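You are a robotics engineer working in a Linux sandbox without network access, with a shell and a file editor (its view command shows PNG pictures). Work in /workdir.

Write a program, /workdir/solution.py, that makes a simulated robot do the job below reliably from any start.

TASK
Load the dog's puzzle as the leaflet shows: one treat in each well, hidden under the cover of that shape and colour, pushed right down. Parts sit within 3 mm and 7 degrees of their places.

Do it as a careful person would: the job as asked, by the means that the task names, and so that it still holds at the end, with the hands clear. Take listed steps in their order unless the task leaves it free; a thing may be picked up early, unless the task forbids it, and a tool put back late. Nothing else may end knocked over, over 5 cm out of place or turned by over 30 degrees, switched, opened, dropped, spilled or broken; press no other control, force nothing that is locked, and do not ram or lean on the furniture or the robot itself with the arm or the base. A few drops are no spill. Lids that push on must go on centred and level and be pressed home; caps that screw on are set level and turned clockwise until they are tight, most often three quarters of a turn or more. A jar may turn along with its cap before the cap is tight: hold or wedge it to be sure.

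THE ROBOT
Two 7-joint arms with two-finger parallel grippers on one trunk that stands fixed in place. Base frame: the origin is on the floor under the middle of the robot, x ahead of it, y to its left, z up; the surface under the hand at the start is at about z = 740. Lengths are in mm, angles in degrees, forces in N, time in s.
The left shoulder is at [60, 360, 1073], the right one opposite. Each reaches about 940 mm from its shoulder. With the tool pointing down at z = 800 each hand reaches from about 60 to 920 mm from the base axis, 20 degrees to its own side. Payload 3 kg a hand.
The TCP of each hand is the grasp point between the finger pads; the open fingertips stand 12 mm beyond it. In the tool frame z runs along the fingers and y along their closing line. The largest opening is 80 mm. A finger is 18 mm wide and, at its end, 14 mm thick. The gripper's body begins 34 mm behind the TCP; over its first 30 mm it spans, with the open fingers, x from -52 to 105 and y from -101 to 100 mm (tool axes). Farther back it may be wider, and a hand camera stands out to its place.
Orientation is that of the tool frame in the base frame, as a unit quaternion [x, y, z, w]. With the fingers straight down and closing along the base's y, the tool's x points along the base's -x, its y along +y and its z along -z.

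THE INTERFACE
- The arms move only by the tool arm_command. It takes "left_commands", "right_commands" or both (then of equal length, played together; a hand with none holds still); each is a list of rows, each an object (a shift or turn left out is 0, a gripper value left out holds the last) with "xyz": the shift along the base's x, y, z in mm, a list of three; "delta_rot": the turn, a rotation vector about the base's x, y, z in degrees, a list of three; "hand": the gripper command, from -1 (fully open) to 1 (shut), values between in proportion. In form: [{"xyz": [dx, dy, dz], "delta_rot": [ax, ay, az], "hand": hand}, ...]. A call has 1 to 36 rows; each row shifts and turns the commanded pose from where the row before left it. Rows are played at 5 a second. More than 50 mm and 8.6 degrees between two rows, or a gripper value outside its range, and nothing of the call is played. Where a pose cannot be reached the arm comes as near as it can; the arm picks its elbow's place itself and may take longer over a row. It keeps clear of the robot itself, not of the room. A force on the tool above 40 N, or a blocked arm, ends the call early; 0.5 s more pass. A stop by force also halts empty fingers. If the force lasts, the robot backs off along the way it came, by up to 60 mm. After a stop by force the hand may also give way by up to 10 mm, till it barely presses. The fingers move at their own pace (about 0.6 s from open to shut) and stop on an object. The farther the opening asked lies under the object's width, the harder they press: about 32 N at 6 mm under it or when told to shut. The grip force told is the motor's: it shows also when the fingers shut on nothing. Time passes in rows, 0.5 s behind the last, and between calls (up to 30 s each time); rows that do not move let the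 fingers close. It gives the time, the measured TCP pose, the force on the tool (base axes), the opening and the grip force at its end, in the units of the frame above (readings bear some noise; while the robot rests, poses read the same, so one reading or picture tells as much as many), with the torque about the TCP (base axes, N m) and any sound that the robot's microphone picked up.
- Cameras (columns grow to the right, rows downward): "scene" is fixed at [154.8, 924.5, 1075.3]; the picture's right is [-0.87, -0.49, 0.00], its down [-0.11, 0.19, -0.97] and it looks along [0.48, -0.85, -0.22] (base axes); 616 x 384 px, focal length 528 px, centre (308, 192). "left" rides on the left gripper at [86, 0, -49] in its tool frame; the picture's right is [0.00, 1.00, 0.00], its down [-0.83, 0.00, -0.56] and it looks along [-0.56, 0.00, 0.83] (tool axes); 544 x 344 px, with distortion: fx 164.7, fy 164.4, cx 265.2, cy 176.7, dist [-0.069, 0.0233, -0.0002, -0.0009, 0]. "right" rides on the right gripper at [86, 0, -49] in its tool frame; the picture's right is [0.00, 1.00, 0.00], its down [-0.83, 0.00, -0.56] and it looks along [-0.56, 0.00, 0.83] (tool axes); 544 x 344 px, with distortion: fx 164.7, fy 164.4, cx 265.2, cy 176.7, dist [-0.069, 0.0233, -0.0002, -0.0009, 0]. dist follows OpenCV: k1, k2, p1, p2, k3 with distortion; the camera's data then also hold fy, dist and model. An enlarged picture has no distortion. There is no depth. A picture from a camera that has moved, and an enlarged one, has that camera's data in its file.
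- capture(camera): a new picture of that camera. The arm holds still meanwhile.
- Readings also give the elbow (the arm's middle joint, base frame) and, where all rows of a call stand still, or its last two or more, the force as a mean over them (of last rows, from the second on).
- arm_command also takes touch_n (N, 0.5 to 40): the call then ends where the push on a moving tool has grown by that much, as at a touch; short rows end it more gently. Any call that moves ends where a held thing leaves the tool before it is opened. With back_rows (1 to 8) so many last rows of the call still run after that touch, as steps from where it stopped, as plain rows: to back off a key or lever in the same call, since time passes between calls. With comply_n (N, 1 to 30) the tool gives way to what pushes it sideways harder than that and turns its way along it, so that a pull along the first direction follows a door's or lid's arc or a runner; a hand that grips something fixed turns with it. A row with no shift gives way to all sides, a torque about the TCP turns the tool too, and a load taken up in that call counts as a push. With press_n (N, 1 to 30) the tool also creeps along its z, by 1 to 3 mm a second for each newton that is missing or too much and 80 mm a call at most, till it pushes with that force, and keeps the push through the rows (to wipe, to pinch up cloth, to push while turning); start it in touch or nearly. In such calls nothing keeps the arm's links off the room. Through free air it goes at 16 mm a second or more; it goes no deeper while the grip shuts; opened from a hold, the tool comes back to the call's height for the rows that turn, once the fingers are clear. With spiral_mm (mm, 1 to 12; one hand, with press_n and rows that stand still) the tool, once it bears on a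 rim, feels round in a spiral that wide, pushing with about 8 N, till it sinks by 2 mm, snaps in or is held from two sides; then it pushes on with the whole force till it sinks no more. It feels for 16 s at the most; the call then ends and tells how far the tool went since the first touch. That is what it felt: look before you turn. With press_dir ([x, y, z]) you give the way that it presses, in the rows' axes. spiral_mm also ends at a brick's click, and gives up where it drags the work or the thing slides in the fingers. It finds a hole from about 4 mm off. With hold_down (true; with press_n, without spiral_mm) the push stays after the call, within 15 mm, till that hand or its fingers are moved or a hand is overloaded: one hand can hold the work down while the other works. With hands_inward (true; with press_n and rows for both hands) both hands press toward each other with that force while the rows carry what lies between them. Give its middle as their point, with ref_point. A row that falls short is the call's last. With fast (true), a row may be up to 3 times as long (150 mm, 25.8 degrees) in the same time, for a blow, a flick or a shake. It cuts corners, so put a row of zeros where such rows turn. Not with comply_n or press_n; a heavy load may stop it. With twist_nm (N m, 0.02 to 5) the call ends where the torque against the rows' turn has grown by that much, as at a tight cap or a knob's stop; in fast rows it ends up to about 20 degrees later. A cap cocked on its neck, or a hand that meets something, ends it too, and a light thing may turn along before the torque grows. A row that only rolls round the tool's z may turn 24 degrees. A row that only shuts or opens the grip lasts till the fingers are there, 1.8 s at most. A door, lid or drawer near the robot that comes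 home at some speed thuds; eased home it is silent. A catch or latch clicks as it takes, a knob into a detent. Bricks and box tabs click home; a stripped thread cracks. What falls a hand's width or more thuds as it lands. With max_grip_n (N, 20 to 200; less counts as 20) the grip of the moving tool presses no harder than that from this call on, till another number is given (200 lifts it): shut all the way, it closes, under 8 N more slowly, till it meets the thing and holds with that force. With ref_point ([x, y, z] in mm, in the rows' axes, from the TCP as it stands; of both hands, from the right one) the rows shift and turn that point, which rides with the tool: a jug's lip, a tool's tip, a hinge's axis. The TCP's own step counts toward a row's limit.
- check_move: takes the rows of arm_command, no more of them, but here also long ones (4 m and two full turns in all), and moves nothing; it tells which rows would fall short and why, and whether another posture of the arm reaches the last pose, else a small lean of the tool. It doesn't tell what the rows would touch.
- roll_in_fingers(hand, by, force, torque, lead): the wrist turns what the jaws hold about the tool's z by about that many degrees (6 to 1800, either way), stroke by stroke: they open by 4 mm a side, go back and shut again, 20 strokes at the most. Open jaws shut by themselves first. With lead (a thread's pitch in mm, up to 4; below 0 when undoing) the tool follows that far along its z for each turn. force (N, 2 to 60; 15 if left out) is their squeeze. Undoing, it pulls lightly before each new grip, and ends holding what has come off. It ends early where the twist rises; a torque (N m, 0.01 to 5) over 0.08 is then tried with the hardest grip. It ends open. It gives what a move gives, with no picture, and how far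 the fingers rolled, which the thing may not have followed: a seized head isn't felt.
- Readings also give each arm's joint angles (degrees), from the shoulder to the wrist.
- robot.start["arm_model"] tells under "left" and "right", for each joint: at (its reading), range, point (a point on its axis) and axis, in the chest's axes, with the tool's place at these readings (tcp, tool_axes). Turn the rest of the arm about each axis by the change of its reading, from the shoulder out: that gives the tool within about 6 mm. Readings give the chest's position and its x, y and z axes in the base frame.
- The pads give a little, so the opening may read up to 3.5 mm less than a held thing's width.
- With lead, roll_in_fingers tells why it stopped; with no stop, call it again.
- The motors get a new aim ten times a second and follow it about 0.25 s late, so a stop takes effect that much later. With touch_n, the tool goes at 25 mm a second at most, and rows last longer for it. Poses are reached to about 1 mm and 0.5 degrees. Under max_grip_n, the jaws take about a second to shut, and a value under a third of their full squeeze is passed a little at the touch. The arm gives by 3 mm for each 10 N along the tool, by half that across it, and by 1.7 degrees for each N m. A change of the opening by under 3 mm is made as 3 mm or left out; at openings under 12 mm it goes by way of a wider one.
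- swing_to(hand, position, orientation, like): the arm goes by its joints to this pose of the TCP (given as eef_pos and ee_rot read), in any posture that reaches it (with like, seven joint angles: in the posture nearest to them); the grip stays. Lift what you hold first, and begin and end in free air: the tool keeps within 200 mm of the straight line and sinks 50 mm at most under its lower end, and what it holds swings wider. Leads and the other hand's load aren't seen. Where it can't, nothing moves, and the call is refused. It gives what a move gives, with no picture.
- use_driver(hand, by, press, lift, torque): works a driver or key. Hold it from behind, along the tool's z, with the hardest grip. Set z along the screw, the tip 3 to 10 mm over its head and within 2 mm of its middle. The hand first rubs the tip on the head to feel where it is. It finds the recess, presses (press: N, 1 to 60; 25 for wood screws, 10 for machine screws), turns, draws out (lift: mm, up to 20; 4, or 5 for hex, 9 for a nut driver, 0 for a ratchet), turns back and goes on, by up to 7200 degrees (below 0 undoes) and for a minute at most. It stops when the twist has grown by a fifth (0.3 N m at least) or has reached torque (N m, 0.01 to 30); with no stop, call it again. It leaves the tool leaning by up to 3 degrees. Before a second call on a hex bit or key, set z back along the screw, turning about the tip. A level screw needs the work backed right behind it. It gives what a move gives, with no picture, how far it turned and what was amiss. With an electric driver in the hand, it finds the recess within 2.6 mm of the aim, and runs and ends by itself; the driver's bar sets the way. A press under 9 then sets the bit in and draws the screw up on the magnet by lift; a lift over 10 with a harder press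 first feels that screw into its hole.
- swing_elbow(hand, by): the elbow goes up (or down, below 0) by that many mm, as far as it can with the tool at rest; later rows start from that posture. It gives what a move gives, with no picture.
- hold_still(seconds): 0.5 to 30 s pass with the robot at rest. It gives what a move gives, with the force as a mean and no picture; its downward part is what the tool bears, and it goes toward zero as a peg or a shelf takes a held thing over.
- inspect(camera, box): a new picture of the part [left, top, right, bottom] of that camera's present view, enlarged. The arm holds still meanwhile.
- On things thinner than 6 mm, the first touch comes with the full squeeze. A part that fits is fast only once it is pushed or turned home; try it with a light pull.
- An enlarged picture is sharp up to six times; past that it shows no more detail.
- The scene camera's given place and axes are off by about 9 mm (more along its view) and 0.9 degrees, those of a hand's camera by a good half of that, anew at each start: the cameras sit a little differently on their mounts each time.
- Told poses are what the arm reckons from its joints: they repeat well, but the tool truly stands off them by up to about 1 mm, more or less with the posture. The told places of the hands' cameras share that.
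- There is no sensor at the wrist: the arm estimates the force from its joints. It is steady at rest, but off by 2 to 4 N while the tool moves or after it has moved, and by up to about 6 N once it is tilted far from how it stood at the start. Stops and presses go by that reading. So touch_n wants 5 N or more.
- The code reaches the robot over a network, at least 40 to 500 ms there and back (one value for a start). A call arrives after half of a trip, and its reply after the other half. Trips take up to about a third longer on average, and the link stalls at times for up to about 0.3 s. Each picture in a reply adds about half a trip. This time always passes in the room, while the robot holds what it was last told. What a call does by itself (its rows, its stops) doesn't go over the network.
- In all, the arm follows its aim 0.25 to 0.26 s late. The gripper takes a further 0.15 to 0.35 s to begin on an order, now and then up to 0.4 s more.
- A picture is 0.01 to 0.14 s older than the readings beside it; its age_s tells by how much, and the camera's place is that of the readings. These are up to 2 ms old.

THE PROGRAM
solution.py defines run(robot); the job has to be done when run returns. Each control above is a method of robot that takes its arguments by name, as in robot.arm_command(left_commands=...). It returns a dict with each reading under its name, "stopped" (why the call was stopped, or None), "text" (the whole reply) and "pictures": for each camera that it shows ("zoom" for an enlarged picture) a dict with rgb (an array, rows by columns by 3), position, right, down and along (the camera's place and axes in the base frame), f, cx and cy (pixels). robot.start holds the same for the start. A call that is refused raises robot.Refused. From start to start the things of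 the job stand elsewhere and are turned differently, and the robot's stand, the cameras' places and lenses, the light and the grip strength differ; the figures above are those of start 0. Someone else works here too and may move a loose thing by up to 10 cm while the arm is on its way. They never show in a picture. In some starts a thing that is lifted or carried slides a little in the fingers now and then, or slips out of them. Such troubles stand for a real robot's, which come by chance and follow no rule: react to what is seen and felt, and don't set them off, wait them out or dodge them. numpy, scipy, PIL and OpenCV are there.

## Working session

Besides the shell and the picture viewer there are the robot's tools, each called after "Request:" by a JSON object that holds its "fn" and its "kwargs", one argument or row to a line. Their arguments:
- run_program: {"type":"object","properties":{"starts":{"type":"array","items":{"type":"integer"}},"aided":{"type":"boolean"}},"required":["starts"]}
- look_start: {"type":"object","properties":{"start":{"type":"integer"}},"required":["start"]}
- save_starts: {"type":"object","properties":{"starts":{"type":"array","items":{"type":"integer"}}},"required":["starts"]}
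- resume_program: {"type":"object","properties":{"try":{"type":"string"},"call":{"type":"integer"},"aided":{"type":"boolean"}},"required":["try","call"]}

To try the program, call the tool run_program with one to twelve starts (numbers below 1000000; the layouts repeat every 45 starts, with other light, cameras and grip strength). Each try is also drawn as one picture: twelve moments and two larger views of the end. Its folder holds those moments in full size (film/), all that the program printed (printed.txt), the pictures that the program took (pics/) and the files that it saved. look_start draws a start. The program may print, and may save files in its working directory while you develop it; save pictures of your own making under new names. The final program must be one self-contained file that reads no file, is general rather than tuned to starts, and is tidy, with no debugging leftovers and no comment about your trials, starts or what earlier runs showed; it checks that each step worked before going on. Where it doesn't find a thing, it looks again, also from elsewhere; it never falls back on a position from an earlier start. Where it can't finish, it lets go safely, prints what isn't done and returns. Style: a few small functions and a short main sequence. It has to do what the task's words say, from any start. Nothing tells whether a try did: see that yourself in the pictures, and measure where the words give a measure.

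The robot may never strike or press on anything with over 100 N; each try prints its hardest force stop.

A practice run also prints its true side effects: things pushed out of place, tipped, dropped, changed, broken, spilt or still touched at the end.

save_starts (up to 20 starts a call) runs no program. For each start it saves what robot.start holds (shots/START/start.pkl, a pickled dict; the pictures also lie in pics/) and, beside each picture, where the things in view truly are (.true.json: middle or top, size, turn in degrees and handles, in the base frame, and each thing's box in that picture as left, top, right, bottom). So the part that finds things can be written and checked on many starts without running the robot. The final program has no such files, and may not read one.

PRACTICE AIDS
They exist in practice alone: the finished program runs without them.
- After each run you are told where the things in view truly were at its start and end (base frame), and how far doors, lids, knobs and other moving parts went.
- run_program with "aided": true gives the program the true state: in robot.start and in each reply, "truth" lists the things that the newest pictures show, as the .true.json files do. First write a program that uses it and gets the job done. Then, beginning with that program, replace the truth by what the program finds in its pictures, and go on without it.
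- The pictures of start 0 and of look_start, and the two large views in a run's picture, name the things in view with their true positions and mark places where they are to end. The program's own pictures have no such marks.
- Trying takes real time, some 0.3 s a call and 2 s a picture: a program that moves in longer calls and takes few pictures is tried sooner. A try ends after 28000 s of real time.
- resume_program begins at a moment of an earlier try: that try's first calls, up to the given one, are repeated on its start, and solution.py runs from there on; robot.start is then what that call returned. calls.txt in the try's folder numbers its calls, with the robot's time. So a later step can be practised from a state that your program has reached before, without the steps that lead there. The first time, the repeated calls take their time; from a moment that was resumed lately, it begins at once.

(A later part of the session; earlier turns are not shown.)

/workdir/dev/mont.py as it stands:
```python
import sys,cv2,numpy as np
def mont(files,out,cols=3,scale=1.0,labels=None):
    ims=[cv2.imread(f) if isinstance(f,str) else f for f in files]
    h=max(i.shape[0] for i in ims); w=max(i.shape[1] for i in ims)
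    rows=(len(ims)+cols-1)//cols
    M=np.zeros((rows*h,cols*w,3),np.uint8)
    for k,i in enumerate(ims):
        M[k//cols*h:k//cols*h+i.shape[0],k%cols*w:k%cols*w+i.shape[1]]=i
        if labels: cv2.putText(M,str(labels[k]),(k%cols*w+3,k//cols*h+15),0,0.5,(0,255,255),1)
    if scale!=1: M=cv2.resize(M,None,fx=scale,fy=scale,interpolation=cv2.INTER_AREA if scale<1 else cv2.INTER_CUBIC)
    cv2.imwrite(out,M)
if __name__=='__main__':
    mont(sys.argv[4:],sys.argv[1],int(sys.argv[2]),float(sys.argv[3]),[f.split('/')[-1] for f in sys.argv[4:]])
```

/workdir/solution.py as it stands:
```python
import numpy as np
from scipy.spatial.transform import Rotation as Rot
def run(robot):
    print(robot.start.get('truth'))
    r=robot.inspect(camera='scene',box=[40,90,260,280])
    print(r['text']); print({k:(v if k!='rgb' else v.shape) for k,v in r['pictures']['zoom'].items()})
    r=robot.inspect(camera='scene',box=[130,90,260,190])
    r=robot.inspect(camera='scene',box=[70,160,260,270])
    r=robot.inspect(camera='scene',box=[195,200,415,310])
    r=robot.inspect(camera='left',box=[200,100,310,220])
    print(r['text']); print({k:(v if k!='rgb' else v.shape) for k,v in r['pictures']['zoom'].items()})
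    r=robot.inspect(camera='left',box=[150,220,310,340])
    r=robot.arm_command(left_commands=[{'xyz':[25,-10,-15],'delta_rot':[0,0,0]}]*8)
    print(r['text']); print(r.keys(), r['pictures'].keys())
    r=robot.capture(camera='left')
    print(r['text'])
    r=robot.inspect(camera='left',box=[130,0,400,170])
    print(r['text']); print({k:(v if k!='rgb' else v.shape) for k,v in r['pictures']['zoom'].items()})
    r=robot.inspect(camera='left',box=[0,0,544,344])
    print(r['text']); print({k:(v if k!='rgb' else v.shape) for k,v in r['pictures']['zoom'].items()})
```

Request:
{"fn": "run_program", "kwargs": {
  "starts": [0],
  "aided": true
}}

```text
start 0: the program ran to its end; ended at 5 s after 10 calls; force stops 0; side effects: none; picture: runs/004_start0/film.png
truly, at the start (base frame, mm): puzzle board middle [612.0, 217.0, 759.0], turned 162.0 degrees; dog treat middle [641.0, 494.0, 753.0], turned -92.0 degrees; red round cover middle [636.0, -67.0, 759.0], turned -1.0 degrees; dog treat middle [648.0, 442.0, 753.0], turned -89.0 degrees; blue square cover middle [726.0, 18.0, 759.0], turned 60.0 degrees; dog treat middle [705.0, 503.0, 753.0], turned -75.0 degrees; yellow hexagonal cover middle [502.0, -9.0, 759.0], turned 42.0 degrees; dog treat middle [712.0, 451.0, 753.0], turned -80.0 degrees; green oval cover middle [679.0, -157.0, 759.0], turned 91.0 degrees; dog treat middle [773.0, 486.0, 753.0], turned -92.0 degrees; purple arched cover middle [600.0, 0.0, 759.0], turned -2.0 degrees; feeder cover middle [670.0, -305.0, 754.0], turned -90.0 degrees; ant moat middle [815.0, -295.0, 753.0], turned -90.0 degrees; hanger rod middle [815.0, -390.0, 795.0], turned 90.0 degrees; nectar dish middle [690.0, -530.0, 774.0], turned -90.0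 degrees
truly, at the end (base frame, mm): puzzle board middle [612.0, 217.0, 759.0], turned 162.0 degrees; dog treat middle [641.0, 494.0, 753.0], turned -92.0 degrees; red round cover middle [636.0, -67.0, 759.0], turned -1.0 degrees; dog treat middle [648.0, 442.0, 753.0], turned -89.0 degrees; blue square cover middle [726.0, 18.0, 759.0], turned 60.0 degrees; dog treat middle [705.0, 503.0, 753.0], turned -75.0 degrees; yellow hexagonal cover middle [502.0, -9.0, 759.0], turned 42.0 degrees; dog treat middle [712.0, 451.0, 753.0], turned -80.0 degrees; green oval cover middle [679.0, -157.0, 759.0], turned 91.0 degrees; dog treat middle [773.0, 486.0, 753.0], turned -92.0 degrees; purple arched cover middle [600.0, 0.0, 759.0], turned -2.0 degrees; puzzle leaflet middle [928.0, 167.0, 873.0], turned -94.0 degrees; feeder cover middle [670.0, -305.0, 754.0], turned -90.0 degrees; ant moat middle [815.0, -295.0, 753.0], turned -90.0 degrees; treat plate middle [708.0, 477.0, 746.0], turned -82.0 degrees; hanger rod middle [815.0, -390.0, 795.0], turned 90.0 degrees
 68.0], 'yaw': -90.0, 'tilt': 0, 'foot_top_z': [740.0, 808.0]}]
2.02 times; it has an f, cx and cy of its own
{'position': array([ 154.8,  924.5, 1075.3]), 'right': array([-0.8695, -0.494 ,  0.    ]), 'down': array([-0.1101,  0.1939, -0.9748]), 'along': array([ 0.4815, -0.8476, -0.223 ]), 'f': 1066.1, 'cx': 622.5, 'cy': 206.1, 'age_s': 0.115, 'rgb': (384, 616, 3)}
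2.82 times; it has an f, cx and cy of its own
{'position': array([ 380.5,  269.3, 1123.7]), 'right': array([-0.0032,  1.    ,  0.0021]), 'down': array([0.8271, 0.0014, 0.562 ]), 'along': array([ 0.562 ,  0.0036, -0.8271]), 'f': 464.1, 'cx': 301.4, 'cy': 221.4, 'age_s': 0.094, 'rgb': (346, 544, 3)}
clock: 4.1
left_eef_pos: [665.6, 189.8, 954.3]
left_ee_rot: [-0.002, 1.0, 0.001, -0.002]
left_ft_force: [0.2, -0.6, -0.6]
left_wrist_torque: [0.07, 0.03, 0.05]
left_finger_gap: 80.0
left_gripper_force: 0.0
left_joint angles: [7.0, 21.4, 9.4, 107.6, -4.5, 51.5, 18.8]
left_elbow: [247.8, 323.1, 1337.0]
right_eef_pos: [613.0, -199.5, 1030.8]
right_ee_rot: [-0.001, 1.0, 0.0, 0.0]
right_ft_force: [1.8, 0.1, -0.5]
right_wrist_torque: [-0.06, 0.16, -0.01]
right_finger_gap: 80.0
right_gripper_force: 0.0
right_joint angles: [10.7, 7.1, 5.7, 115.8, -0.8, 57.1, 16.7]
right_elbow: [177.1, -330.0, 1376.2]
left joints allow a turn about the tool's z of: [260.0, -110.0]
chest position: [-0.1, -0.0, 1073.0]
chest axes: [[1.0, 0.0, 0.0002], [0.0, 1.0, 0.0], [-0.0002, 0.0, 1.0]]
dict_keys(['stopped', 'text', 'clock', 'left_eef_pos', 'left_ee_rot', 'left_ft_force', 'left_wrist_torque', 'left_finger_gap', 'left_gripper_force', 'left_joint angles', 'left_elbow', 'right_eef_pos', 'right_ee_rot', 'right_ft_force', 'right_wrist_torque', 'right_finger_gap', 'right_gripper_force', 'right_joint angles', 'right_elbow', "left joints allow a turn about the tool's z of", 'chest position', 'chest axes', 'truth', 'pictures']) dict_keys([])
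taken
1.92 times; it has an f, cx and cy of its own
{'position': array([ 580.8,  189.3, 1003.1]), 'right': array([-0.0028,  1.    ,  0.001 ]), 'down': array([0.8274, 0.0017, 0.5615]), 'along': array([ 0.5616,  0.0024, -0.8274]), 'f': 316.2, 'cx': 271.5, 'cy': 358.0, 'age_s': 0.113, 'rgb': (346, 544, 3)}
0.95 times; it has an f, cx and cy of its own
{'position': array([ 580.8,  189.4, 1003.2]), 'right': array([-2.9e-03,  1.0e+00,  8.0e-04]), 'down': array([0.8272, 0.0018, 0.5617]), 'along': array([ 0.5618,  0.0023, -0.8272]), 'f': 157.0, 'cx': 266.1, 'cy': 177.4, 'age_s': 0.093, 'rgb': (346, 544, 3)}
```

```bash
cd /workdir; ls runs/004_start0 runs/004_start0/pics; cat runs/004_start0/calls.txt; python3 dev/mont.py dev/m.png 2 1.3 runs/004_start0/pics/00[1-6]*.png
```

```text
runs/004_start0:
calls.txt
film
film.png
pics
printed.txt
solution.py

runs/004_start0/pics:
000_left.json
000_left.png
000_right.json
000_right.png
000_scene.json
000_scene.png
001_zoom.json
001_zoom.png
002_zoom.json
002_zoom.png
003_zoom.json
003_zoom.png
004_zoom.json
004_zoom.png
005_zoom.json
005_zoom.png
006_zoom.json
006_zoom.png
008_left.json
008_left.png
009_zoom.json
009_zoom.png
010_zoom.json
010_zoom.png
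1 0.1 s inspect
2 0.4 s inspect
3 0.8 s inspect
4 1.1 s inspect
5 1.4 s inspect
6 1.7 s inspect
7 4.1 s arm_command
8 4.3 s capture
9 4.6 s inspect
10 4.9 s inspect
```

View /workdir/dev/m.png

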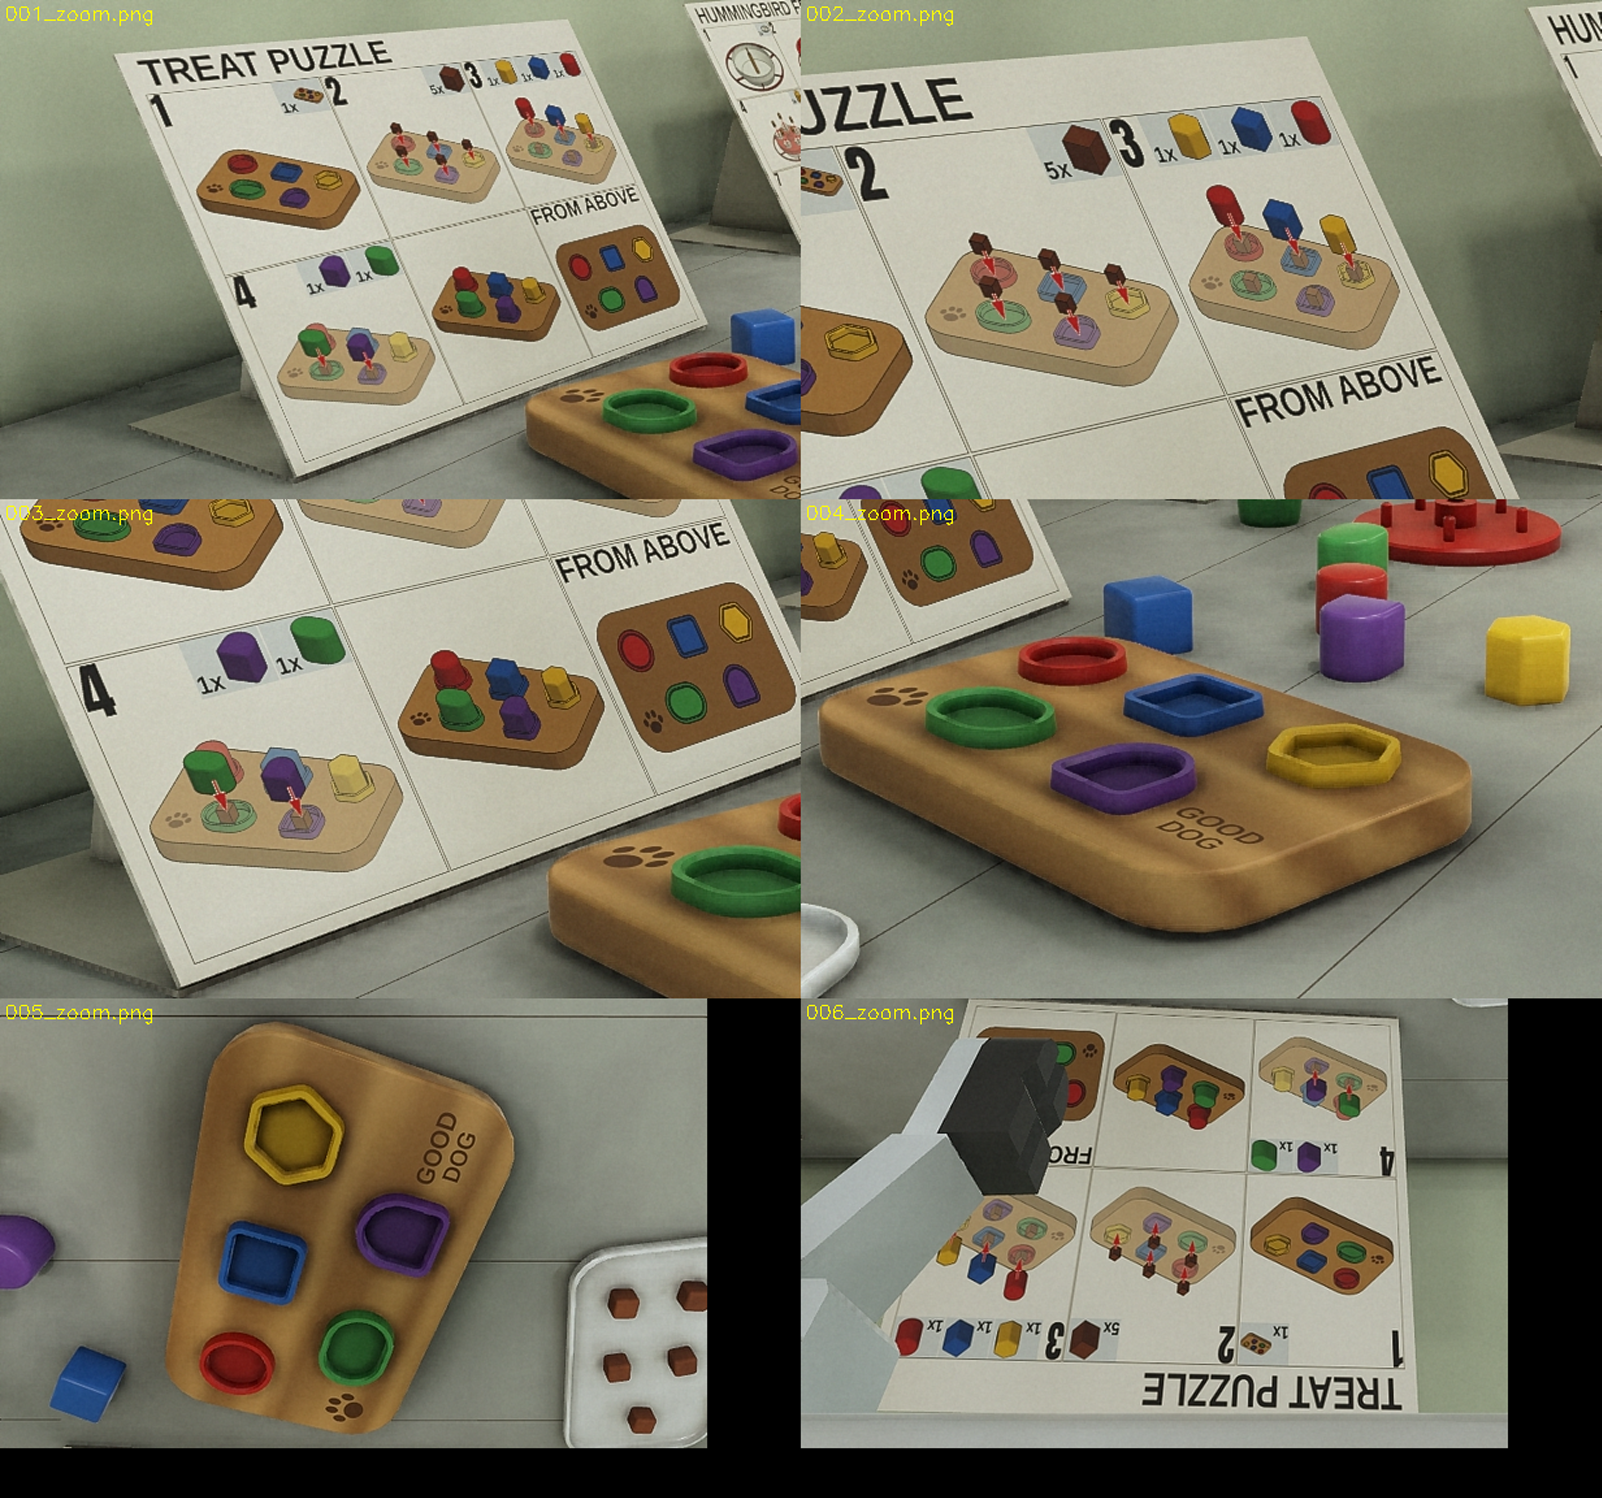

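View /workdir/runs/004_start0/film.png

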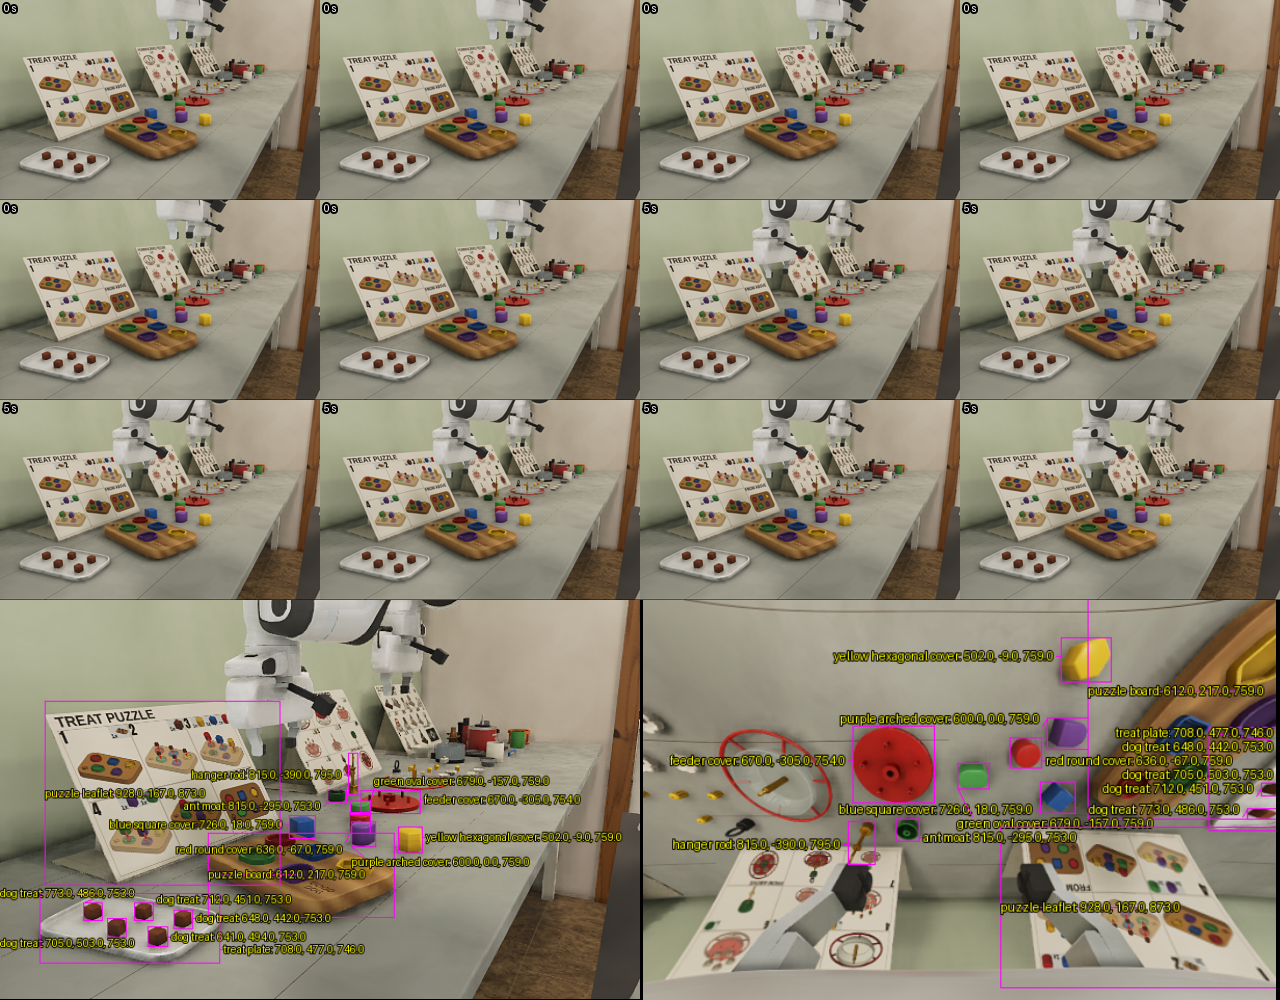

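```bash
cd /workdir; python3 - <<'E'
import pickle,numpy as np
for s in range(0,40,4):
    st=pickle.load(open(f'shots/{s}/start.pkl','rb'))
    p=st['pictures']
    print(s,st['chest position'],st['arm_model']['left']['point'][0],st['arm_model']['right']['point'][0],[ (p[c]['f'],p[c].get('fy'),p[c]['cx'],p[c]['cy'],p[c].get('dist'),p[c]['rgb'].shape) for c in ['left']], p['right']['f'],p['scene']['f'])
    from scipy.spatial.transform import Rotation as R
    for h in ['left','right']:
        Rt=R.from_quat(st[h+'_ee_rot']).as_matrix()
        print('    ',h,(Rt.T@(p[h]['position']-st[h+'_eef_pos'])).round(1),(Rt.T@p[h]['along']).round(3))
E
cat > dev/lib0.py <<'E'
import numpy as np, pickle
from scipy.spatial.transform import Rotation as Rot
def down(yaw,lean=0):
    return Rot.from_euler('z',yaw,degrees=True)*Rot.from_euler('y',180+lean,degrees=True)
class Arm:
    def __init__(s,robot,name): s.robot=robot; s.name=name; s.last=robot.start; s.shots=[]
    @property
    def pos(s): return np.array(s.last[s.name+'_eef_pos'])
    @property
    def rot(s): return Rot.from_quat(s.last[s.name+'_ee_rot'])
    def rows(s,pos,rot,hand=None,step=45):
        d=np.array(pos,float)-s.pos; r=(rot*s.rot.inv()).as_rotvec(degrees=True)
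        n=int(max(1,np.ceil(np.linalg.norm(d)/step),np.ceil(np.linalg.norm(r)/8)))
        row={'xyz':(d/n).tolist(),'delta_rot':(r/n).tolist()}
        if hand is not None: row['hand']=hand
        return [row]*n
    def cmd(s,rows,**k):
        s.last=s.robot.arm_command(**{s.name+'_commands':rows},**k); return s.last
    def go(s,pos,yaw,hand=None,step=45,lean=0,**k):
        r=s.cmd(s.rows(pos,down(yaw,lean),hand,step),**k)
        print(s.name,'go',np.round(pos,1),yaw,'->',s.pos,(s.rot*down(yaw,lean).inv()).as_rotvec(degrees=True).round(2),r['stopped'],r[s.name+'_ft_force'],r[s.name+'_finger_gap'],r[s.name+'_gripper_force'],r[s.name+'_joint angles'])
        return r
    def full(s):
        r=s.robot.capture(camera=s.name); s.last=r; s.pic=r['pictures'][s.name]; s.shots.append(r); return s.pic
    def project(s,P):
        p=s.pic; d=np.atleast_2d(P)-p['position']
        x=d@p['right']/(d@p['along']); y=d@p['down']/(d@p['along']); k=p['dist']; r2=x*x+y*y; g=1+k[0]*r2+k[1]*r2*r2
        return np.c_[p['cx']+p['f']*x*g,p['cy']+p['fy']*y*g]
    def zoom(s,c,r):
        P=np.array([[c[0]+r*np.cos(a),c[1]+r*np.sin(a),c[2]] for a in np.arange(0,6.28,.3)])
        uv=s.project(P); lo=np.maximum(uv.min(0),0); hi=np.minimum(uv.max(0),[544,344])
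        r=s.robot.inspect(camera=s.name,box=[int(lo[0]),int(lo[1]),int(hi[0]),int(hi[1])]); s.shots.append(r); return r['pictures']['zoom']
def truth(r,name): return [t for t in r['truth'] if name in t['name']]
E
cat dev/lib0.py > solution.py; cat >> solution.py <<'E'
WELLS={'red':(-90,40),'blue':(0,40),'yellow':(90,40),'green':(-50,-40),'purple':(40,-40)}
def run(robot):
    L=Arm(robot,'left'); R=Arm(robot,'right')
    b=truth(robot.start,'puzzle board')[0]; c=np.array(b['centre']); a=np.radians(b['yaw'])
    M=np.array([[np.cos(a),-np.sin(a)],[np.sin(a),np.cos(a)]])
    R.go([450,-350,1000],0)
    for yaw,back,z in [(0,0,900),(-60,0,900),(60,0,900),(-120,20,900),(0,-60,860),(0,60,960)]:
        u=np.array([np.cos(np.radians(yaw)),np.sin(np.radians(yaw))])
        L.go([*(c[:2]+u*back),z],yaw); L.full(); L.zoom([*c[:2],775],150)
    for k,w in WELLS.items():
        p=c[:2]+M@w
        L.go([p[0]+60,p[1],850],0); L.full(); L.zoom([*p,775],50)
    L.go([500,400,950],0)
    for k in ['red round','blue','yellow','green','purple']:
        t=truth(robot.start,k)[0]; p=np.array(t['centre'])
        R.go([p[0]+60,p[1],860],0); R.full(); R.zoom([*p[:2],770],45)
    pickle.dump((L.shots,R.shots),open('shots.pkl','wb'))
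E
```

```text
0 [0.1, -0.0, 1073.0] [60.0, 360.0, 0.0] [60.0, -360.0, 0.0] [(164.7, 164.4, 265.2, 176.7, array([-0.069 ,  0.0233, -0.0002, -0.0009,  0.    ]), (344, 544, 3))] 164.7 527.5
     left [ 85.3  -0.7 -49. ] [-0.562 -0.     0.827]
     right [ 86.4   0.3 -48.2] [-0.562  0.     0.827]
4 [0.0, -0.0, 1073.1] [60.0, 360.0, 0.0] [60.0, -360.0, 0.0] [(164.7, 164.4, 265.2, 176.7, array([-0.069 ,  0.0233, -0.0002, -0.0009,  0.    ]), (344, 544, 3))] 164.7 507.8
     left [ 86.6  -0.2 -48.7] [-0.563  0.     0.827]
     right [ 85.6  -0.3 -48.3] [-0.563 -0.001  0.826]
8 [0.1, -0.0, 1073.0] [60.0, 360.0, 0.0] [60.0, -360.0, 0.0] [(164.7, 164.4, 265.2, 176.7, array([-0.069 ,  0.0233, -0.0002, -0.0009,  0.    ]), (344, 544, 3))] 164.7 527.5
     left [ 86.5  -0.2 -48.9] [-0.563 -0.002  0.826]
     right [ 85.2   0.1 -48.4] [-0.563 -0.001  0.826]
12 [0.3, -0.0, 1073.1] [60.0, 360.0, 0.0] [60.0, -360.0, 0.0] [(164.7, 164.4, 265.2, 176.7, array([-0.069 ,  0.0233, -0.0002, -0.0009,  0.    ]), (344, 544, 3))] 164.7 527.5
     left [ 86.6  -0.2 -48.9] [-0.562  0.     0.827]
     right [ 85.3  -0.1 -48.5] [-0.562  0.     0.827]
16 [0.1, 0.1, 1072.9] [60.0, 360.0, 0.0] [60.0, -360.0, 0.0] [(164.7, 164.4, 265.2, 176.7, array([-0.069 ,  0.0233, -0.0002, -0.0009,  0.    ]), (344, 544, 3))] 164.7 527.5
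     left [ 85.2   0.2 -49. ] [-0.563  0.     0.826]
     right [ 86.8   0.1 -48.3] [-0.563  0.     0.826]
20 [0.1, 0.0, 1072.9] [60.0, 360.0, 0.0] [60.0, -360.0, 0.0] [(164.7, 164.4, 265.2, 176.7, array([-0.069 ,  0.0233, -0.0002, -0.0009,  0.    ]), (344, 544, 3))] 164.7 505.3
     left [ 86.4  -0.4 -48.9] [-0.563  0.     0.826]
     right [ 85.5   0.4 -48.7] [-0.562 -0.     0.827]
24 [0.0, -0.1, 1073.2] [60.0, 360.0, 0.0] [60.0, -360.0, 0.0] [(164.7, 164.4, 265.2, 176.7, array([-0.069 ,  0.0233, -0.0002, -0.0009,  0.    ]), (344, 544, 3))] 164.7 527.5
     left [ 87.    0.5 -48.1] [-0.564  0.001  0.826]
     right [ 85.8  -0.8 -48.4] [-0.564 -0.     0.826]
28 [0.1, 0.0, 1073.0] [60.0, 360.0, 0.0] [60.0, -360.0, 0.0] [(164.7, 164.4, 265.2, 176.7, array([-0.069 ,  0.0233, -0.0002, -0.0009,  0.    ]), (344, 544, 3))] 164.7 462.0
     left [ 82.    0.4 -44.2] [-0.562  0.001  0.827]
     right [ 86.6  -0.2 -48.6] [-0.562 -0.     0.827]
32 [0.1, -0.0, 1072.9] [60.0, 360.0, 0.0] [60.0, -360.0, 0.0] [(164.7, 164.4, 265.2, 176.7, array([-0.069 ,  0.0233, -0.0002, -0.0009,  0.    ]), (344, 544, 3))] 164.7 527.5
     left [ 86.1   0.8 -49. ] [-0.562  0.001  0.827]
     right [ 85.8  -0.7 -48.4] [-0.563  0.002  0.826]
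36 [0.0, -0.0, 1073.3] [60.0, 360.0, 0.0] [60.0, -360.0, 0.0] [(164.7, 164.4, 265.2, 176.7, array([-0.069 ,  0.0233, -0.0002, -0.0009,  0.    ]), (344, 544, 3))] 164.7 527.5
     left [ 86.2  -0.5 -49.3] [-0.562 -0.001  0.827]
     right [ 85.6   0.2 -48.5] [-0.562 -0.     0.827]
```

Request:
{"fn": "run_program", "kwargs": {
  "starts": [3],
  "aided": true
}}

```text
start 3: the program crashed; ended at 3 s after 4 calls; force stops 0; side effects: none; picture: runs/005_start3/film.png
truly, at the start (base frame, mm): puzzle board middle [554.0, 74.0, 759.0], turned -8.0 degrees; dog treat middle [560.0, 334.0, 753.0], turned -85.0 degrees; red round cover middle [658.0, -156.0, 759.0], turned -167.0 degrees; dog treat middle [574.0, 284.0, 753.0], turned -81.0 degrees; blue square cover middle [725.0, -213.0, 759.0], turned -72.0 degrees; dog treat middle [623.0, 351.0, 753.0], turned -68.0 degrees; yellow hexagonal cover middle [476.0, -142.0, 759.0], turned -148.0 degrees; dog treat middle [636.0, 301.0, 753.0], turned -73.0 degrees; green oval cover middle [519.0, -246.0, 759.0], turned -86.0 degrees; dog treat middle [692.0, 343.0, 753.0], turned -85.0 degrees; purple arched cover middle [703.0, -88.0, 759.0], turned -7.0 degrees; treat plate middle [630.0, 326.0, 746.0], turned -75.0 degrees; feeder cover middle [670.0, -405.0, 754.0], turned -90.0 degrees; puzzle leaflet middle [976.0, -9.0, 873.0], turned -80.0 degrees; ant moat middle [815.0, -395.0, 753.0], turned -90.0 degrees
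truly, at the end (base frame, mm): puzzle board middle [554.0, 74.0, 759.0], turned -8.0 degrees; dog treat middle [560.0, 334.0, 753.0], turned -85.0 degrees; red round cover middle [658.0, -156.0, 759.0], turned -167.0 degrees; dog treat middle [574.0, 284.0, 753.0], turned -81.0 degrees; blue square cover middle [725.0, -213.0, 759.0], turned -72.0 degrees; dog treat middle [623.0, 351.0, 753.0], turned -68.0 degrees; yellow hexagonal cover middle [476.0, -142.0, 759.0], turned -148.0 degrees; dog treat middle [636.0, 301.0, 753.0], turned -73.0 degrees; green oval cover middle [519.0, -246.0, 759.0], turned -86.0 degrees; dog treat middle [692.0, 343.0, 753.0], turned -85.0 degrees; purple arched cover middle [703.0, -88.0, 759.0], turned -7.0 degrees; treat plate middle [630.0, 326.0, 746.0], turned -75.0 degrees; feeder cover middle [670.0, -405.0, 754.0], turned -90.0 degrees; puzzle leaflet middle [976.0, -9.0, 873.0], turned -80.0 degrees; nectar dish middle [690.0, -630.0, 774.0], turned -90.0 degrees; ant moat middle [815.0, -395.0, 753.0], turned -90.0 degrees
right go [ 450 -350 1000] 0 -> [ 449.5 -350.5 1000.4] [-0.   -0.11  0.11] None [2.0, 0.2, 0.4] 80.0 0.0 [0.8, -22.1, 0.6, 153.1, 0.3, 48.9, 1.1]
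left go [554.  74. 900.] 0 -> [554.3  73.6 899.2] [0.11 0.   0.11] None [1.3, 1.5, -1.2] 80.0 0.1 [21.1, 17.9, 9.1, 122.6, -4.5, 39.8, 33.3]
Traceback (most recent call last):
  File "solution.py", line 42, in run
    L.go([*(c[:2]+u*back),z],yaw); L.full(); L.zoom([*c[:2],775],150)
    ~~~~^^^^^^^^^^^^^^^^^^^^^^^^^
  File "solution.py", line 20, in go
    r=s.cmd(s.rows(pos,down(yaw,lean),hand,step),**k)
            ~~~~~~^^^^^^^^^^^^^^^^^^^^^^^^^^^^^^
  File "solution.py", line 12, in rows
    d=np.array(pos,float)-s.pos; r=(rot*s.rot.inv()).as_rotvec(degrees=True)
                          ^^^^^
  File "solution.py", line 8, in pos
    def pos(s): return np.array(s.last[s.name+'_eef_pos'])
                                ~~~~~~^^^^^^^^^^^^^^^^^^^
KeyError: 'left_eef_pos'
```

```bash
cd /workdir; sed -i "s/r=s.robot.capture(camera=s.name); s.last=r; s.pic/r=s.robot.capture(camera=s.name); r['state']=s.last; s.pic/; s/box=\[int(lo\[0\]),int(lo\[1\]),int(hi\[0\]),int(hi\[1\])\]); s.shots/box=[int(lo[0]),int(lo[1]),int(hi[0]),int(hi[1])]); r['state']=s.last; s.shots/" dev/lib0.py solution.py; grep -n state solution.py
```

```text
24:        r=s.robot.capture(camera=s.name); r['state']=s.last; s.pic=r['pictures'][s.name]; s.shots.append(r); return s.pic
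32:        r=s.robot.inspect(camera=s.name,box=[int(lo[0]),int(lo[1]),int(hi[0]),int(hi[1])]); r['state']=s.last; s.shots.append(r); return r['pictures']['zoom']
```

Request:
{"fn": "run_program", "kwargs": {
  "starts": [3],
  "aided": true
}}

```text
start 3: the program ran to its end; ended at 37 s after 50 calls; force stops 0; side effects: none; picture: runs/006_start3/film.png
truly, at the start (base frame, mm): puzzle board middle [554.0, 74.0, 759.0], turned -8.0 degrees; dog treat middle [560.0, 334.0, 753.0], turned -85.0 degrees; red round cover middle [658.0, -156.0, 759.0], turned -167.0 degrees; dog treat middle [574.0, 284.0, 753.0], turned -81.0 degrees; blue square cover middle [725.0, -213.0, 759.0], turned -72.0 degrees; dog treat middle [623.0, 351.0, 753.0], turned -68.0 degrees; yellow hexagonal cover middle [476.0, -142.0, 759.0], turned -148.0 degrees; dog treat middle [636.0, 301.0, 753.0], turned -73.0 degrees; green oval cover middle [519.0, -246.0, 759.0], turned -86.0 degrees; dog treat middle [692.0, 343.0, 753.0], turned -85.0 degrees; purple arched cover middle [703.0, -88.0, 759.0], turned -7.0 degrees; treat plate middle [630.0, 326.0, 746.0], turned -75.0 degrees; feeder cover middle [670.0, -405.0, 754.0], turned -90.0 degrees; puzzle leaflet middle [976.0, -9.0, 873.0], turned -80.0 degrees; ant moat middle [815.0, -395.0, 753.0], turned -90.0 degrees
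truly, at the end (base frame, mm): puzzle board middle [554.0, 74.0, 759.0], turned -8.0 degrees; dog treat middle [560.0, 334.0, 753.0], turned -85.0 degrees; red round cover middle [658.0, -156.0, 759.0], turned -167.0 degrees; dog treat middle [574.0, 284.0, 753.0], turned -81.0 degrees; blue square cover middle [725.0, -213.0, 759.0], turned -72.0 degrees; dog treat middle [623.0, 351.0, 753.0], turned -68.0 degrees; yellow hexagonal cover middle [476.0, -142.0, 759.0], turned -148.0 degrees; dog treat middle [636.0, 301.0, 753.0], turned -73.0 degrees; green oval cover middle [519.0, -246.0, 759.0], turned -86.0 degrees; dog treat middle [692.0, 343.0, 753.0], turned -85.0 degrees; purple arched cover middle [703.0, -88.0, 759.0], turned -7.0 degrees; puzzle leaflet middle [976.0, -9.0, 873.0], turned -80.0 degrees; treat plate middle [630.0, 326.0, 746.0], turned -75.0 degrees; ant moat middle [815.0, -395.0, 753.0], turned -90.0 degrees; feeder cover middle [670.0, -405.0, 754.0], turned -90.0 degrees; hanger rod middle [815.0, -490.0, 795.0], turned 90.0 degrees
3.6 899.2] [0.11 0.   0.11] None [1.3, 1.5, -1.2] 80.0 0.1 [21.1, 17.9, 9.1, 122.6, -4.5, 39.8, 33.3]
left go [554.  74. 900.] -60 -> [553.9  74.5 900.3] [ 0.1  -0.06 -0.41] None [0.1, 1.6, -0.1] 80.0 0.0 [12.4, 18.4, 17.8, 122.6, -8.8, 40.3, -24.4]
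left go [554.  74. 900.] 60 -> [554.2  74.7 900.5] [-0.14 -0.21  0.51] None [0.8, 1.0, -0.2] 80.0 0.0 [29.4, 17.4, 0.6, 122.9, -0.2, 39.5, 90.7]
left go [544.   56.7 900. ] -120 -> [550.5  66.7 901.3] [ 1.2000e-01  7.0000e-02 -1.0739e+02] None [-0.7, 1.9, -0.3] 80.0 0.0 [102.6, 85.2, -92.1, 116.1, 84.8, 89.6, 118.9]
left go [494.  74. 860.] 0 -> [493.8  74.4 860.3] [ 0.    0.34 -0.34] None [0.6, 2.4, -0.2] 80.0 0.1 [111.5, 77.4, -84.8, 126.8, 82.8, 78.7, -14.3]
left go [614.  74. 960.] 0 -> [614.1  73.7 960.1] [ 0.11 -0.23  0.34] None [-0.4, -0.5, -0.3] 80.0 0.0 [91.4, 73.9, -91.0, 103.4, 74.0, 87.1, -11.5]
left go [530.4 126.1 850. ] 0 -> [530.7 126.4 849.4] [ 0.    0.11 -0.11] None [-0.1, 0.1, -0.5] 80.0 0.0 [103.4, 77.5, -83.2, 125.6, 83.6, 77.4, -20.9]
left go [619.6 113.6 850. ] 0 -> [619.4 112.8 850. ] [ 0.   -0.11 -0.11] None [-0.6, 0.7, -1.5] 80.0 0.0 [88.6, 79.6, -81.8, 107.8, 82.5, 79.1, -17.8]
left go [708.7 101.1 850. ] 0 -> [708.6 101.4 850.2] [ 0.    0.23 -0.11] None [-0.3, -0.4, -0.8] 80.0 0.1 [72.3, 82.0, -80.5, 85.5, 81.1, 81.4, -11.9]
left go [558.9  41.3 850. ] 0 -> [560.   42.2 850. ] [-0.   -0.34  0.23] None [-0.2, 0.2, -0.2] 80.0 0.0 [100.2, 79.0, -82.0, 112.1, 82.7, 78.3, -10.3]
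left go [648.   28.8 850. ] 0 -> [647.   28.1 849.2] [0.23 0.34 0.  ] None [0.4, 0.2, 0.7] 80.0 0.1 [84.1, 81.3, -80.7, 92.0, 81.3, 80.8, -6.4]
left go [500 400 950] 0 -> [500.2 400.5 950.8] [-0.46 -0.23 -0.23] None [-0.8, 0.6, -0.5] 80.0 0.0 [87.0, 71.8, -99.7, 140.4, 71.5, 82.2, -53.8]
right go [ 718. -156.  860.] 0 -> [ 717.4 -156.2  859.1] [-0.11  0.23 -0.  ] None [1.1, -0.3, 0.4] 80.0 0.0 [11.9, 39.3, 6.2, 93.6, -5.4, 47.7, 20.3]
right go [ 785. -213.  860.] 0 -> [ 785.8 -211.8  860.9] [0.23 0.23 0.11] None [-0.2, 0.6, 0.6] 80.0 0.0 [7.6, 48.6, 5.3, 76.4, -4.6, 55.3, 13.6]
right go [ 536. -142.  860.] 0 -> [ 535.9 -143.5  859.7] [-0.11 -0.34 -0.46] None [0.5, 0.1, 1.2] 80.0 0.0 [15.9, 16.2, 8.3, 133.1, -5.0, 30.7, 28.6]
right go [ 579. -246.  860.] 0 -> [ 579.2 -245.8  859.4] [ 0.11 -0.11  0.  ] None [0.2, 1.4, 1.4] 80.0 0.1 [6.8, 17.2, 5.4, 131.3, -2.9, 31.4, 14.4]
right go [763. -88. 860.] 0 -> [762.1 -88.1 860.6] [-0.23  0.23 -0.  ] None [-0.2, -1.2, 0.6] 80.0 0.0 [17.4, 51.5, 5.5, 71.3, -5.2, 57.7, 23.7]
```

```bash
cd /workdir; ls runs/006_start3 runs/006_start3/pics | tr '\n' ' '; python3 dev/mont.py dev/m.png 3 1.0 $(ls runs/006_start3/pics/*zoom.png | sed -n '1,3p;5,16p')
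```

```text
runs/006_start3: calls.txt film film.png pics printed.txt shots.pkl solution.py  runs/006_start3/pics: 000_left.json 000_left.png 000_right.json 000_right.png 000_scene.json 000_scene.png 003_left.json 003_left.png 004_zoom.json 004_zoom.png 006_left.json 006_left.png 007_zoom.json 007_zoom.png 010_left.json 010_left.png 011_zoom.json 011_zoom.png 013_left.json 013_left.png 014_zoom.json 014_zoom.png 017_left.json 017_left.png 018_zoom.json 018_zoom.png 020_left.json 020_left.png 021_zoom.json 021_zoom.png 023_left.json 023_left.png 024_zoom.json 024_zoom.png 026_left.json 026_left.png 027_zoom.json 027_zoom.png 030_left.json 030_left.png 031_zoom.json 031_zoom.png 033_left.json 033_left.png 034_zoom.json 034_zoom.png 036_left.json 036_left.png 037_zoom.json 037_zoom.png 041_right.json 041_right.png 042_zoom.json 042_zoom.png 044_right.json 044_right.png 045_zoom.json 045_zoom.png 048_right.json 048_right.png 049_zoom.json 049_zoom.png 051_right.json 051_right.png 052_zoom.json 052_zoom.png 054_right.json 054_right.png 055_zoom.json 055_zoom.png 
```

View /workdir/dev/m.png

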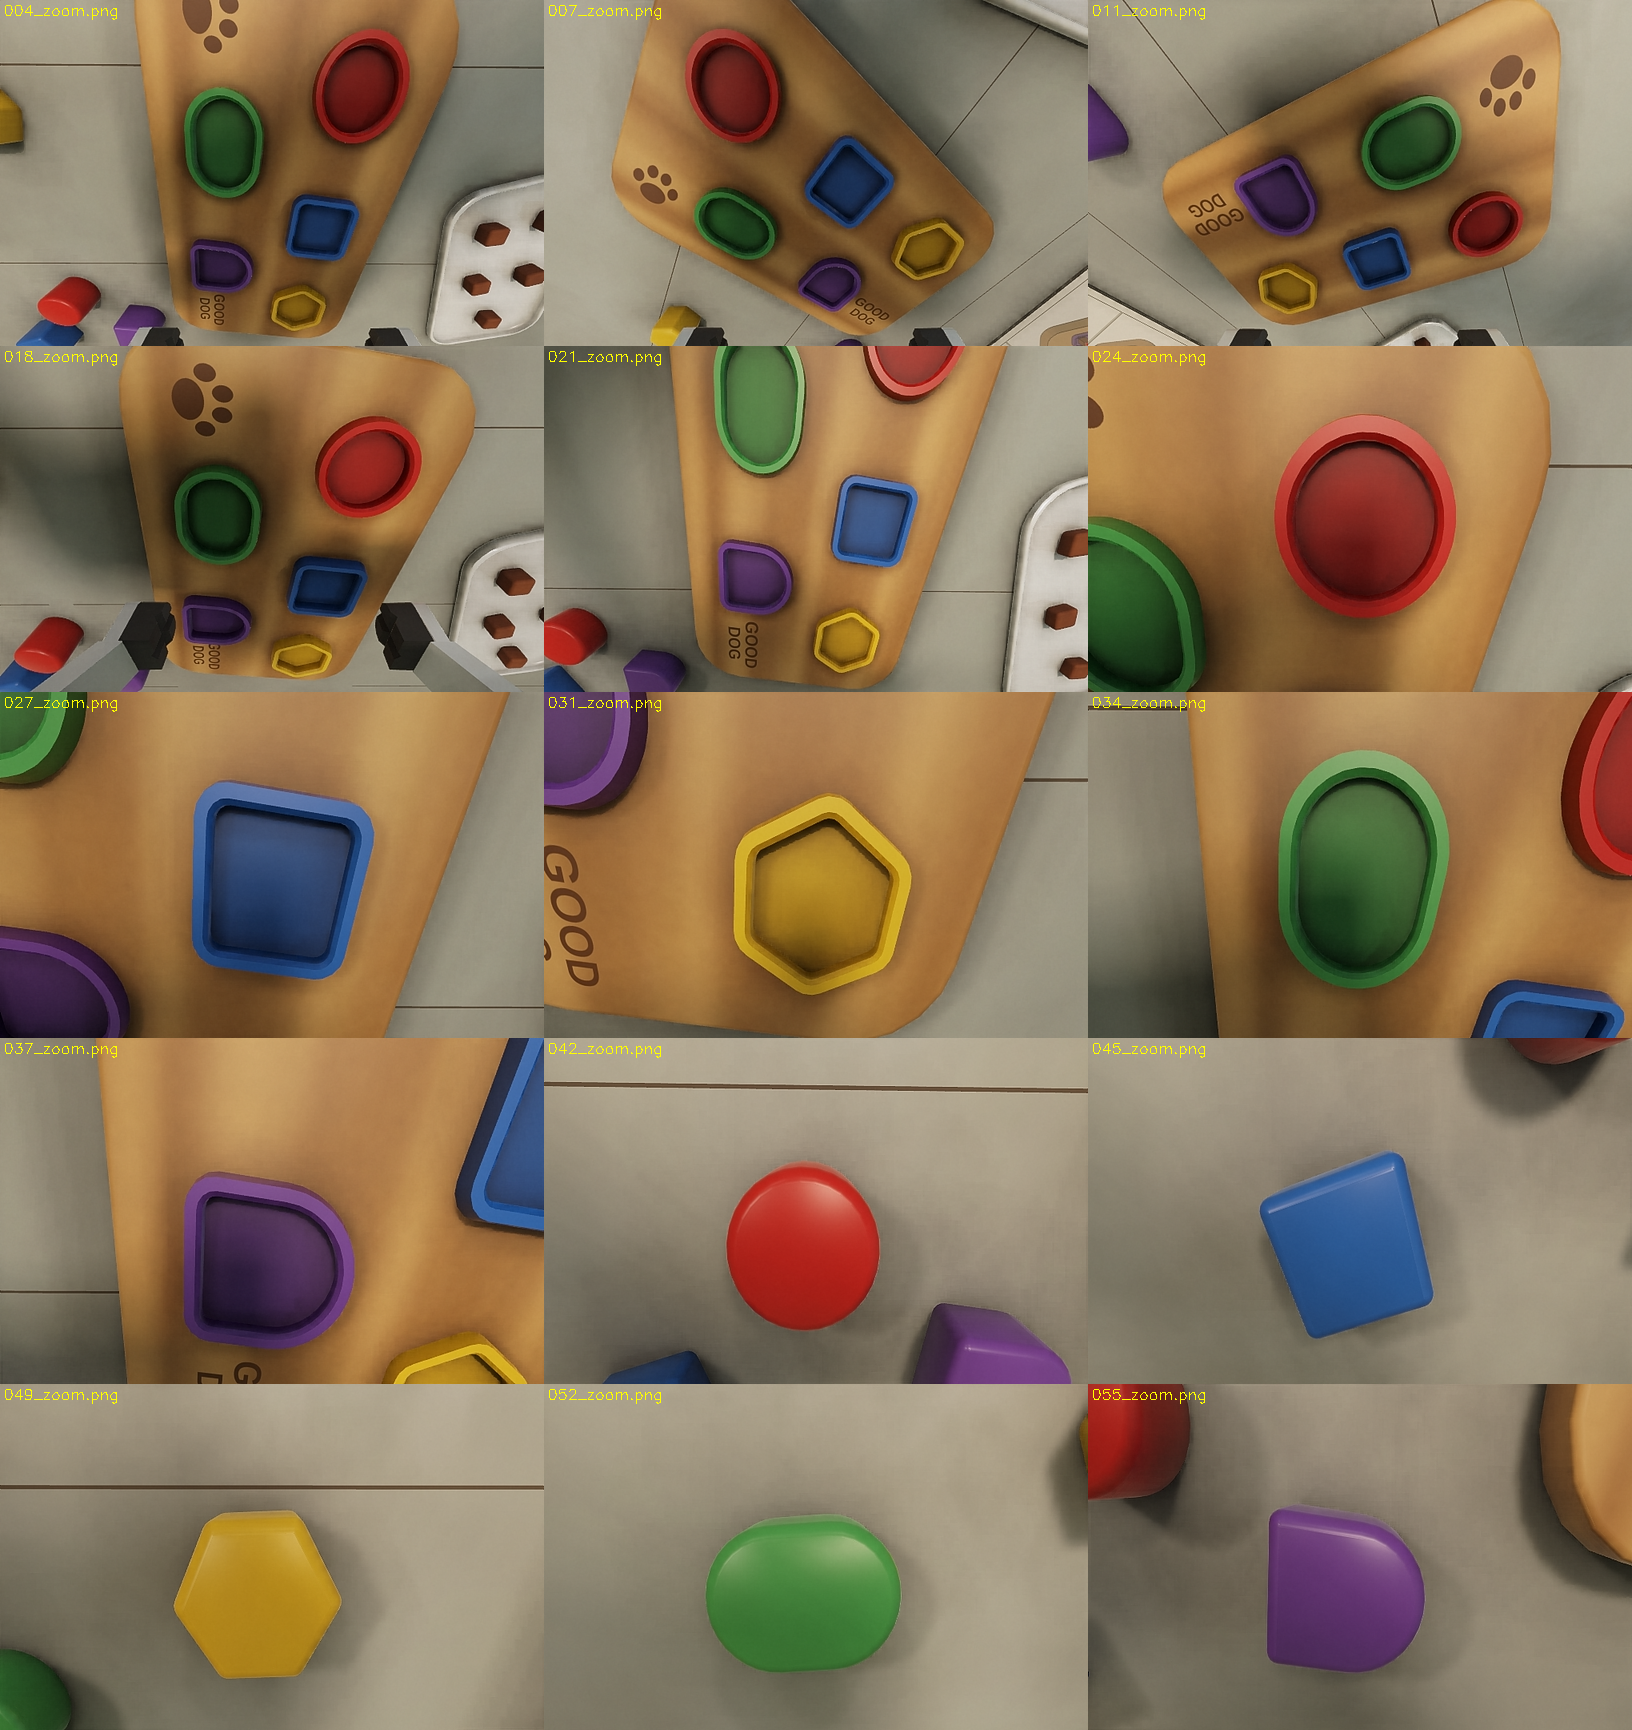

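```bash
cd /workdir; cat > dev/geo.py <<'E'
import numpy as np,cv2,pickle
def proj(p,P):
    d=np.asarray(P,float)-p['position']; z=d@p['along']
    x=d@p['right']/z; y=d@p['down']/z
    if 'dist' in p and p.get('dist') is not None:
        k=p['dist']; r2=x*x+y*y; g=1+k[0]*r2+k[1]*r2*r2
        x,y=x*g+2*k[2]*x*y+k[3]*(r2+2*x*x), y*g+k[2]*(r2+2*y*y)+2*k[3]*x*y
    return np.stack([p['cx']+p['f']*x,p['cy']+p.get('fy',p['f'])*y],-1)
def top(p,c,yaw,z,half,res):
    g=np.arange(-half,half,res)+res/2; X,Y=np.meshgrid(g,-g); a=np.radians(yaw)
    P=np.stack([c[0]+X*np.cos(a)-Y*np.sin(a),c[1]+X*np.sin(a)+Y*np.cos(a),np.full_like(X,z)],-1)
    uv=(proj(p,P)-0.5).astype(np.float32)
    return cv2.remap(p['rgb'],uv[...,0],uv[...,1],cv2.INTER_CUBIC)[...,::-1].copy()
def grid(im,half,res,step=10):
    for v in np.arange(-half,half+1,step):
        q=int(round((v+half)/res))
        for w in np.arange(-half,half+1,step):
            cv2.circle(im,(q,int(round((w+half)/res))),1 if v and w else 2,(255,255,255),-1)
    return im
E
python3 - <<'E'
import sys; sys.path.insert(0,'dev')
from geo import *; from mont import mont
L,R=pickle.load(open('runs/006_start3/shots.pkl','rb'))
Z=[r['pictures']['zoom'] for r in L if 'zoom' in r['pictures']]
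ZR=[r['pictures']['zoom'] for r in R if 'zoom' in r['pictures']]
W={'red':(-90,40),'blue':(0,40),'yellow':(90,40),'green':(-50,-40),'purple':(40,-40)}
a=np.radians(-8);M=np.array([[np.cos(a),-np.sin(a)],[np.sin(a),np.cos(a)]])
ims=[grid(top(p,np.array([554,74])+M@w,-8,779,50,.2),50,.2) for p,w in zip(Z[6:],W.values())]
C=[(658,-156,-167),(725,-213,-72),(476,-142,-148),(519,-246,-86),(703,-88,-7)]
ims+=[grid(top(p,c,c[2],776,50,.2),50,.2) for p,c in zip(ZR,C)]
mont(ims,'dev/m.png',4)
E
```

```text
(no output)
```

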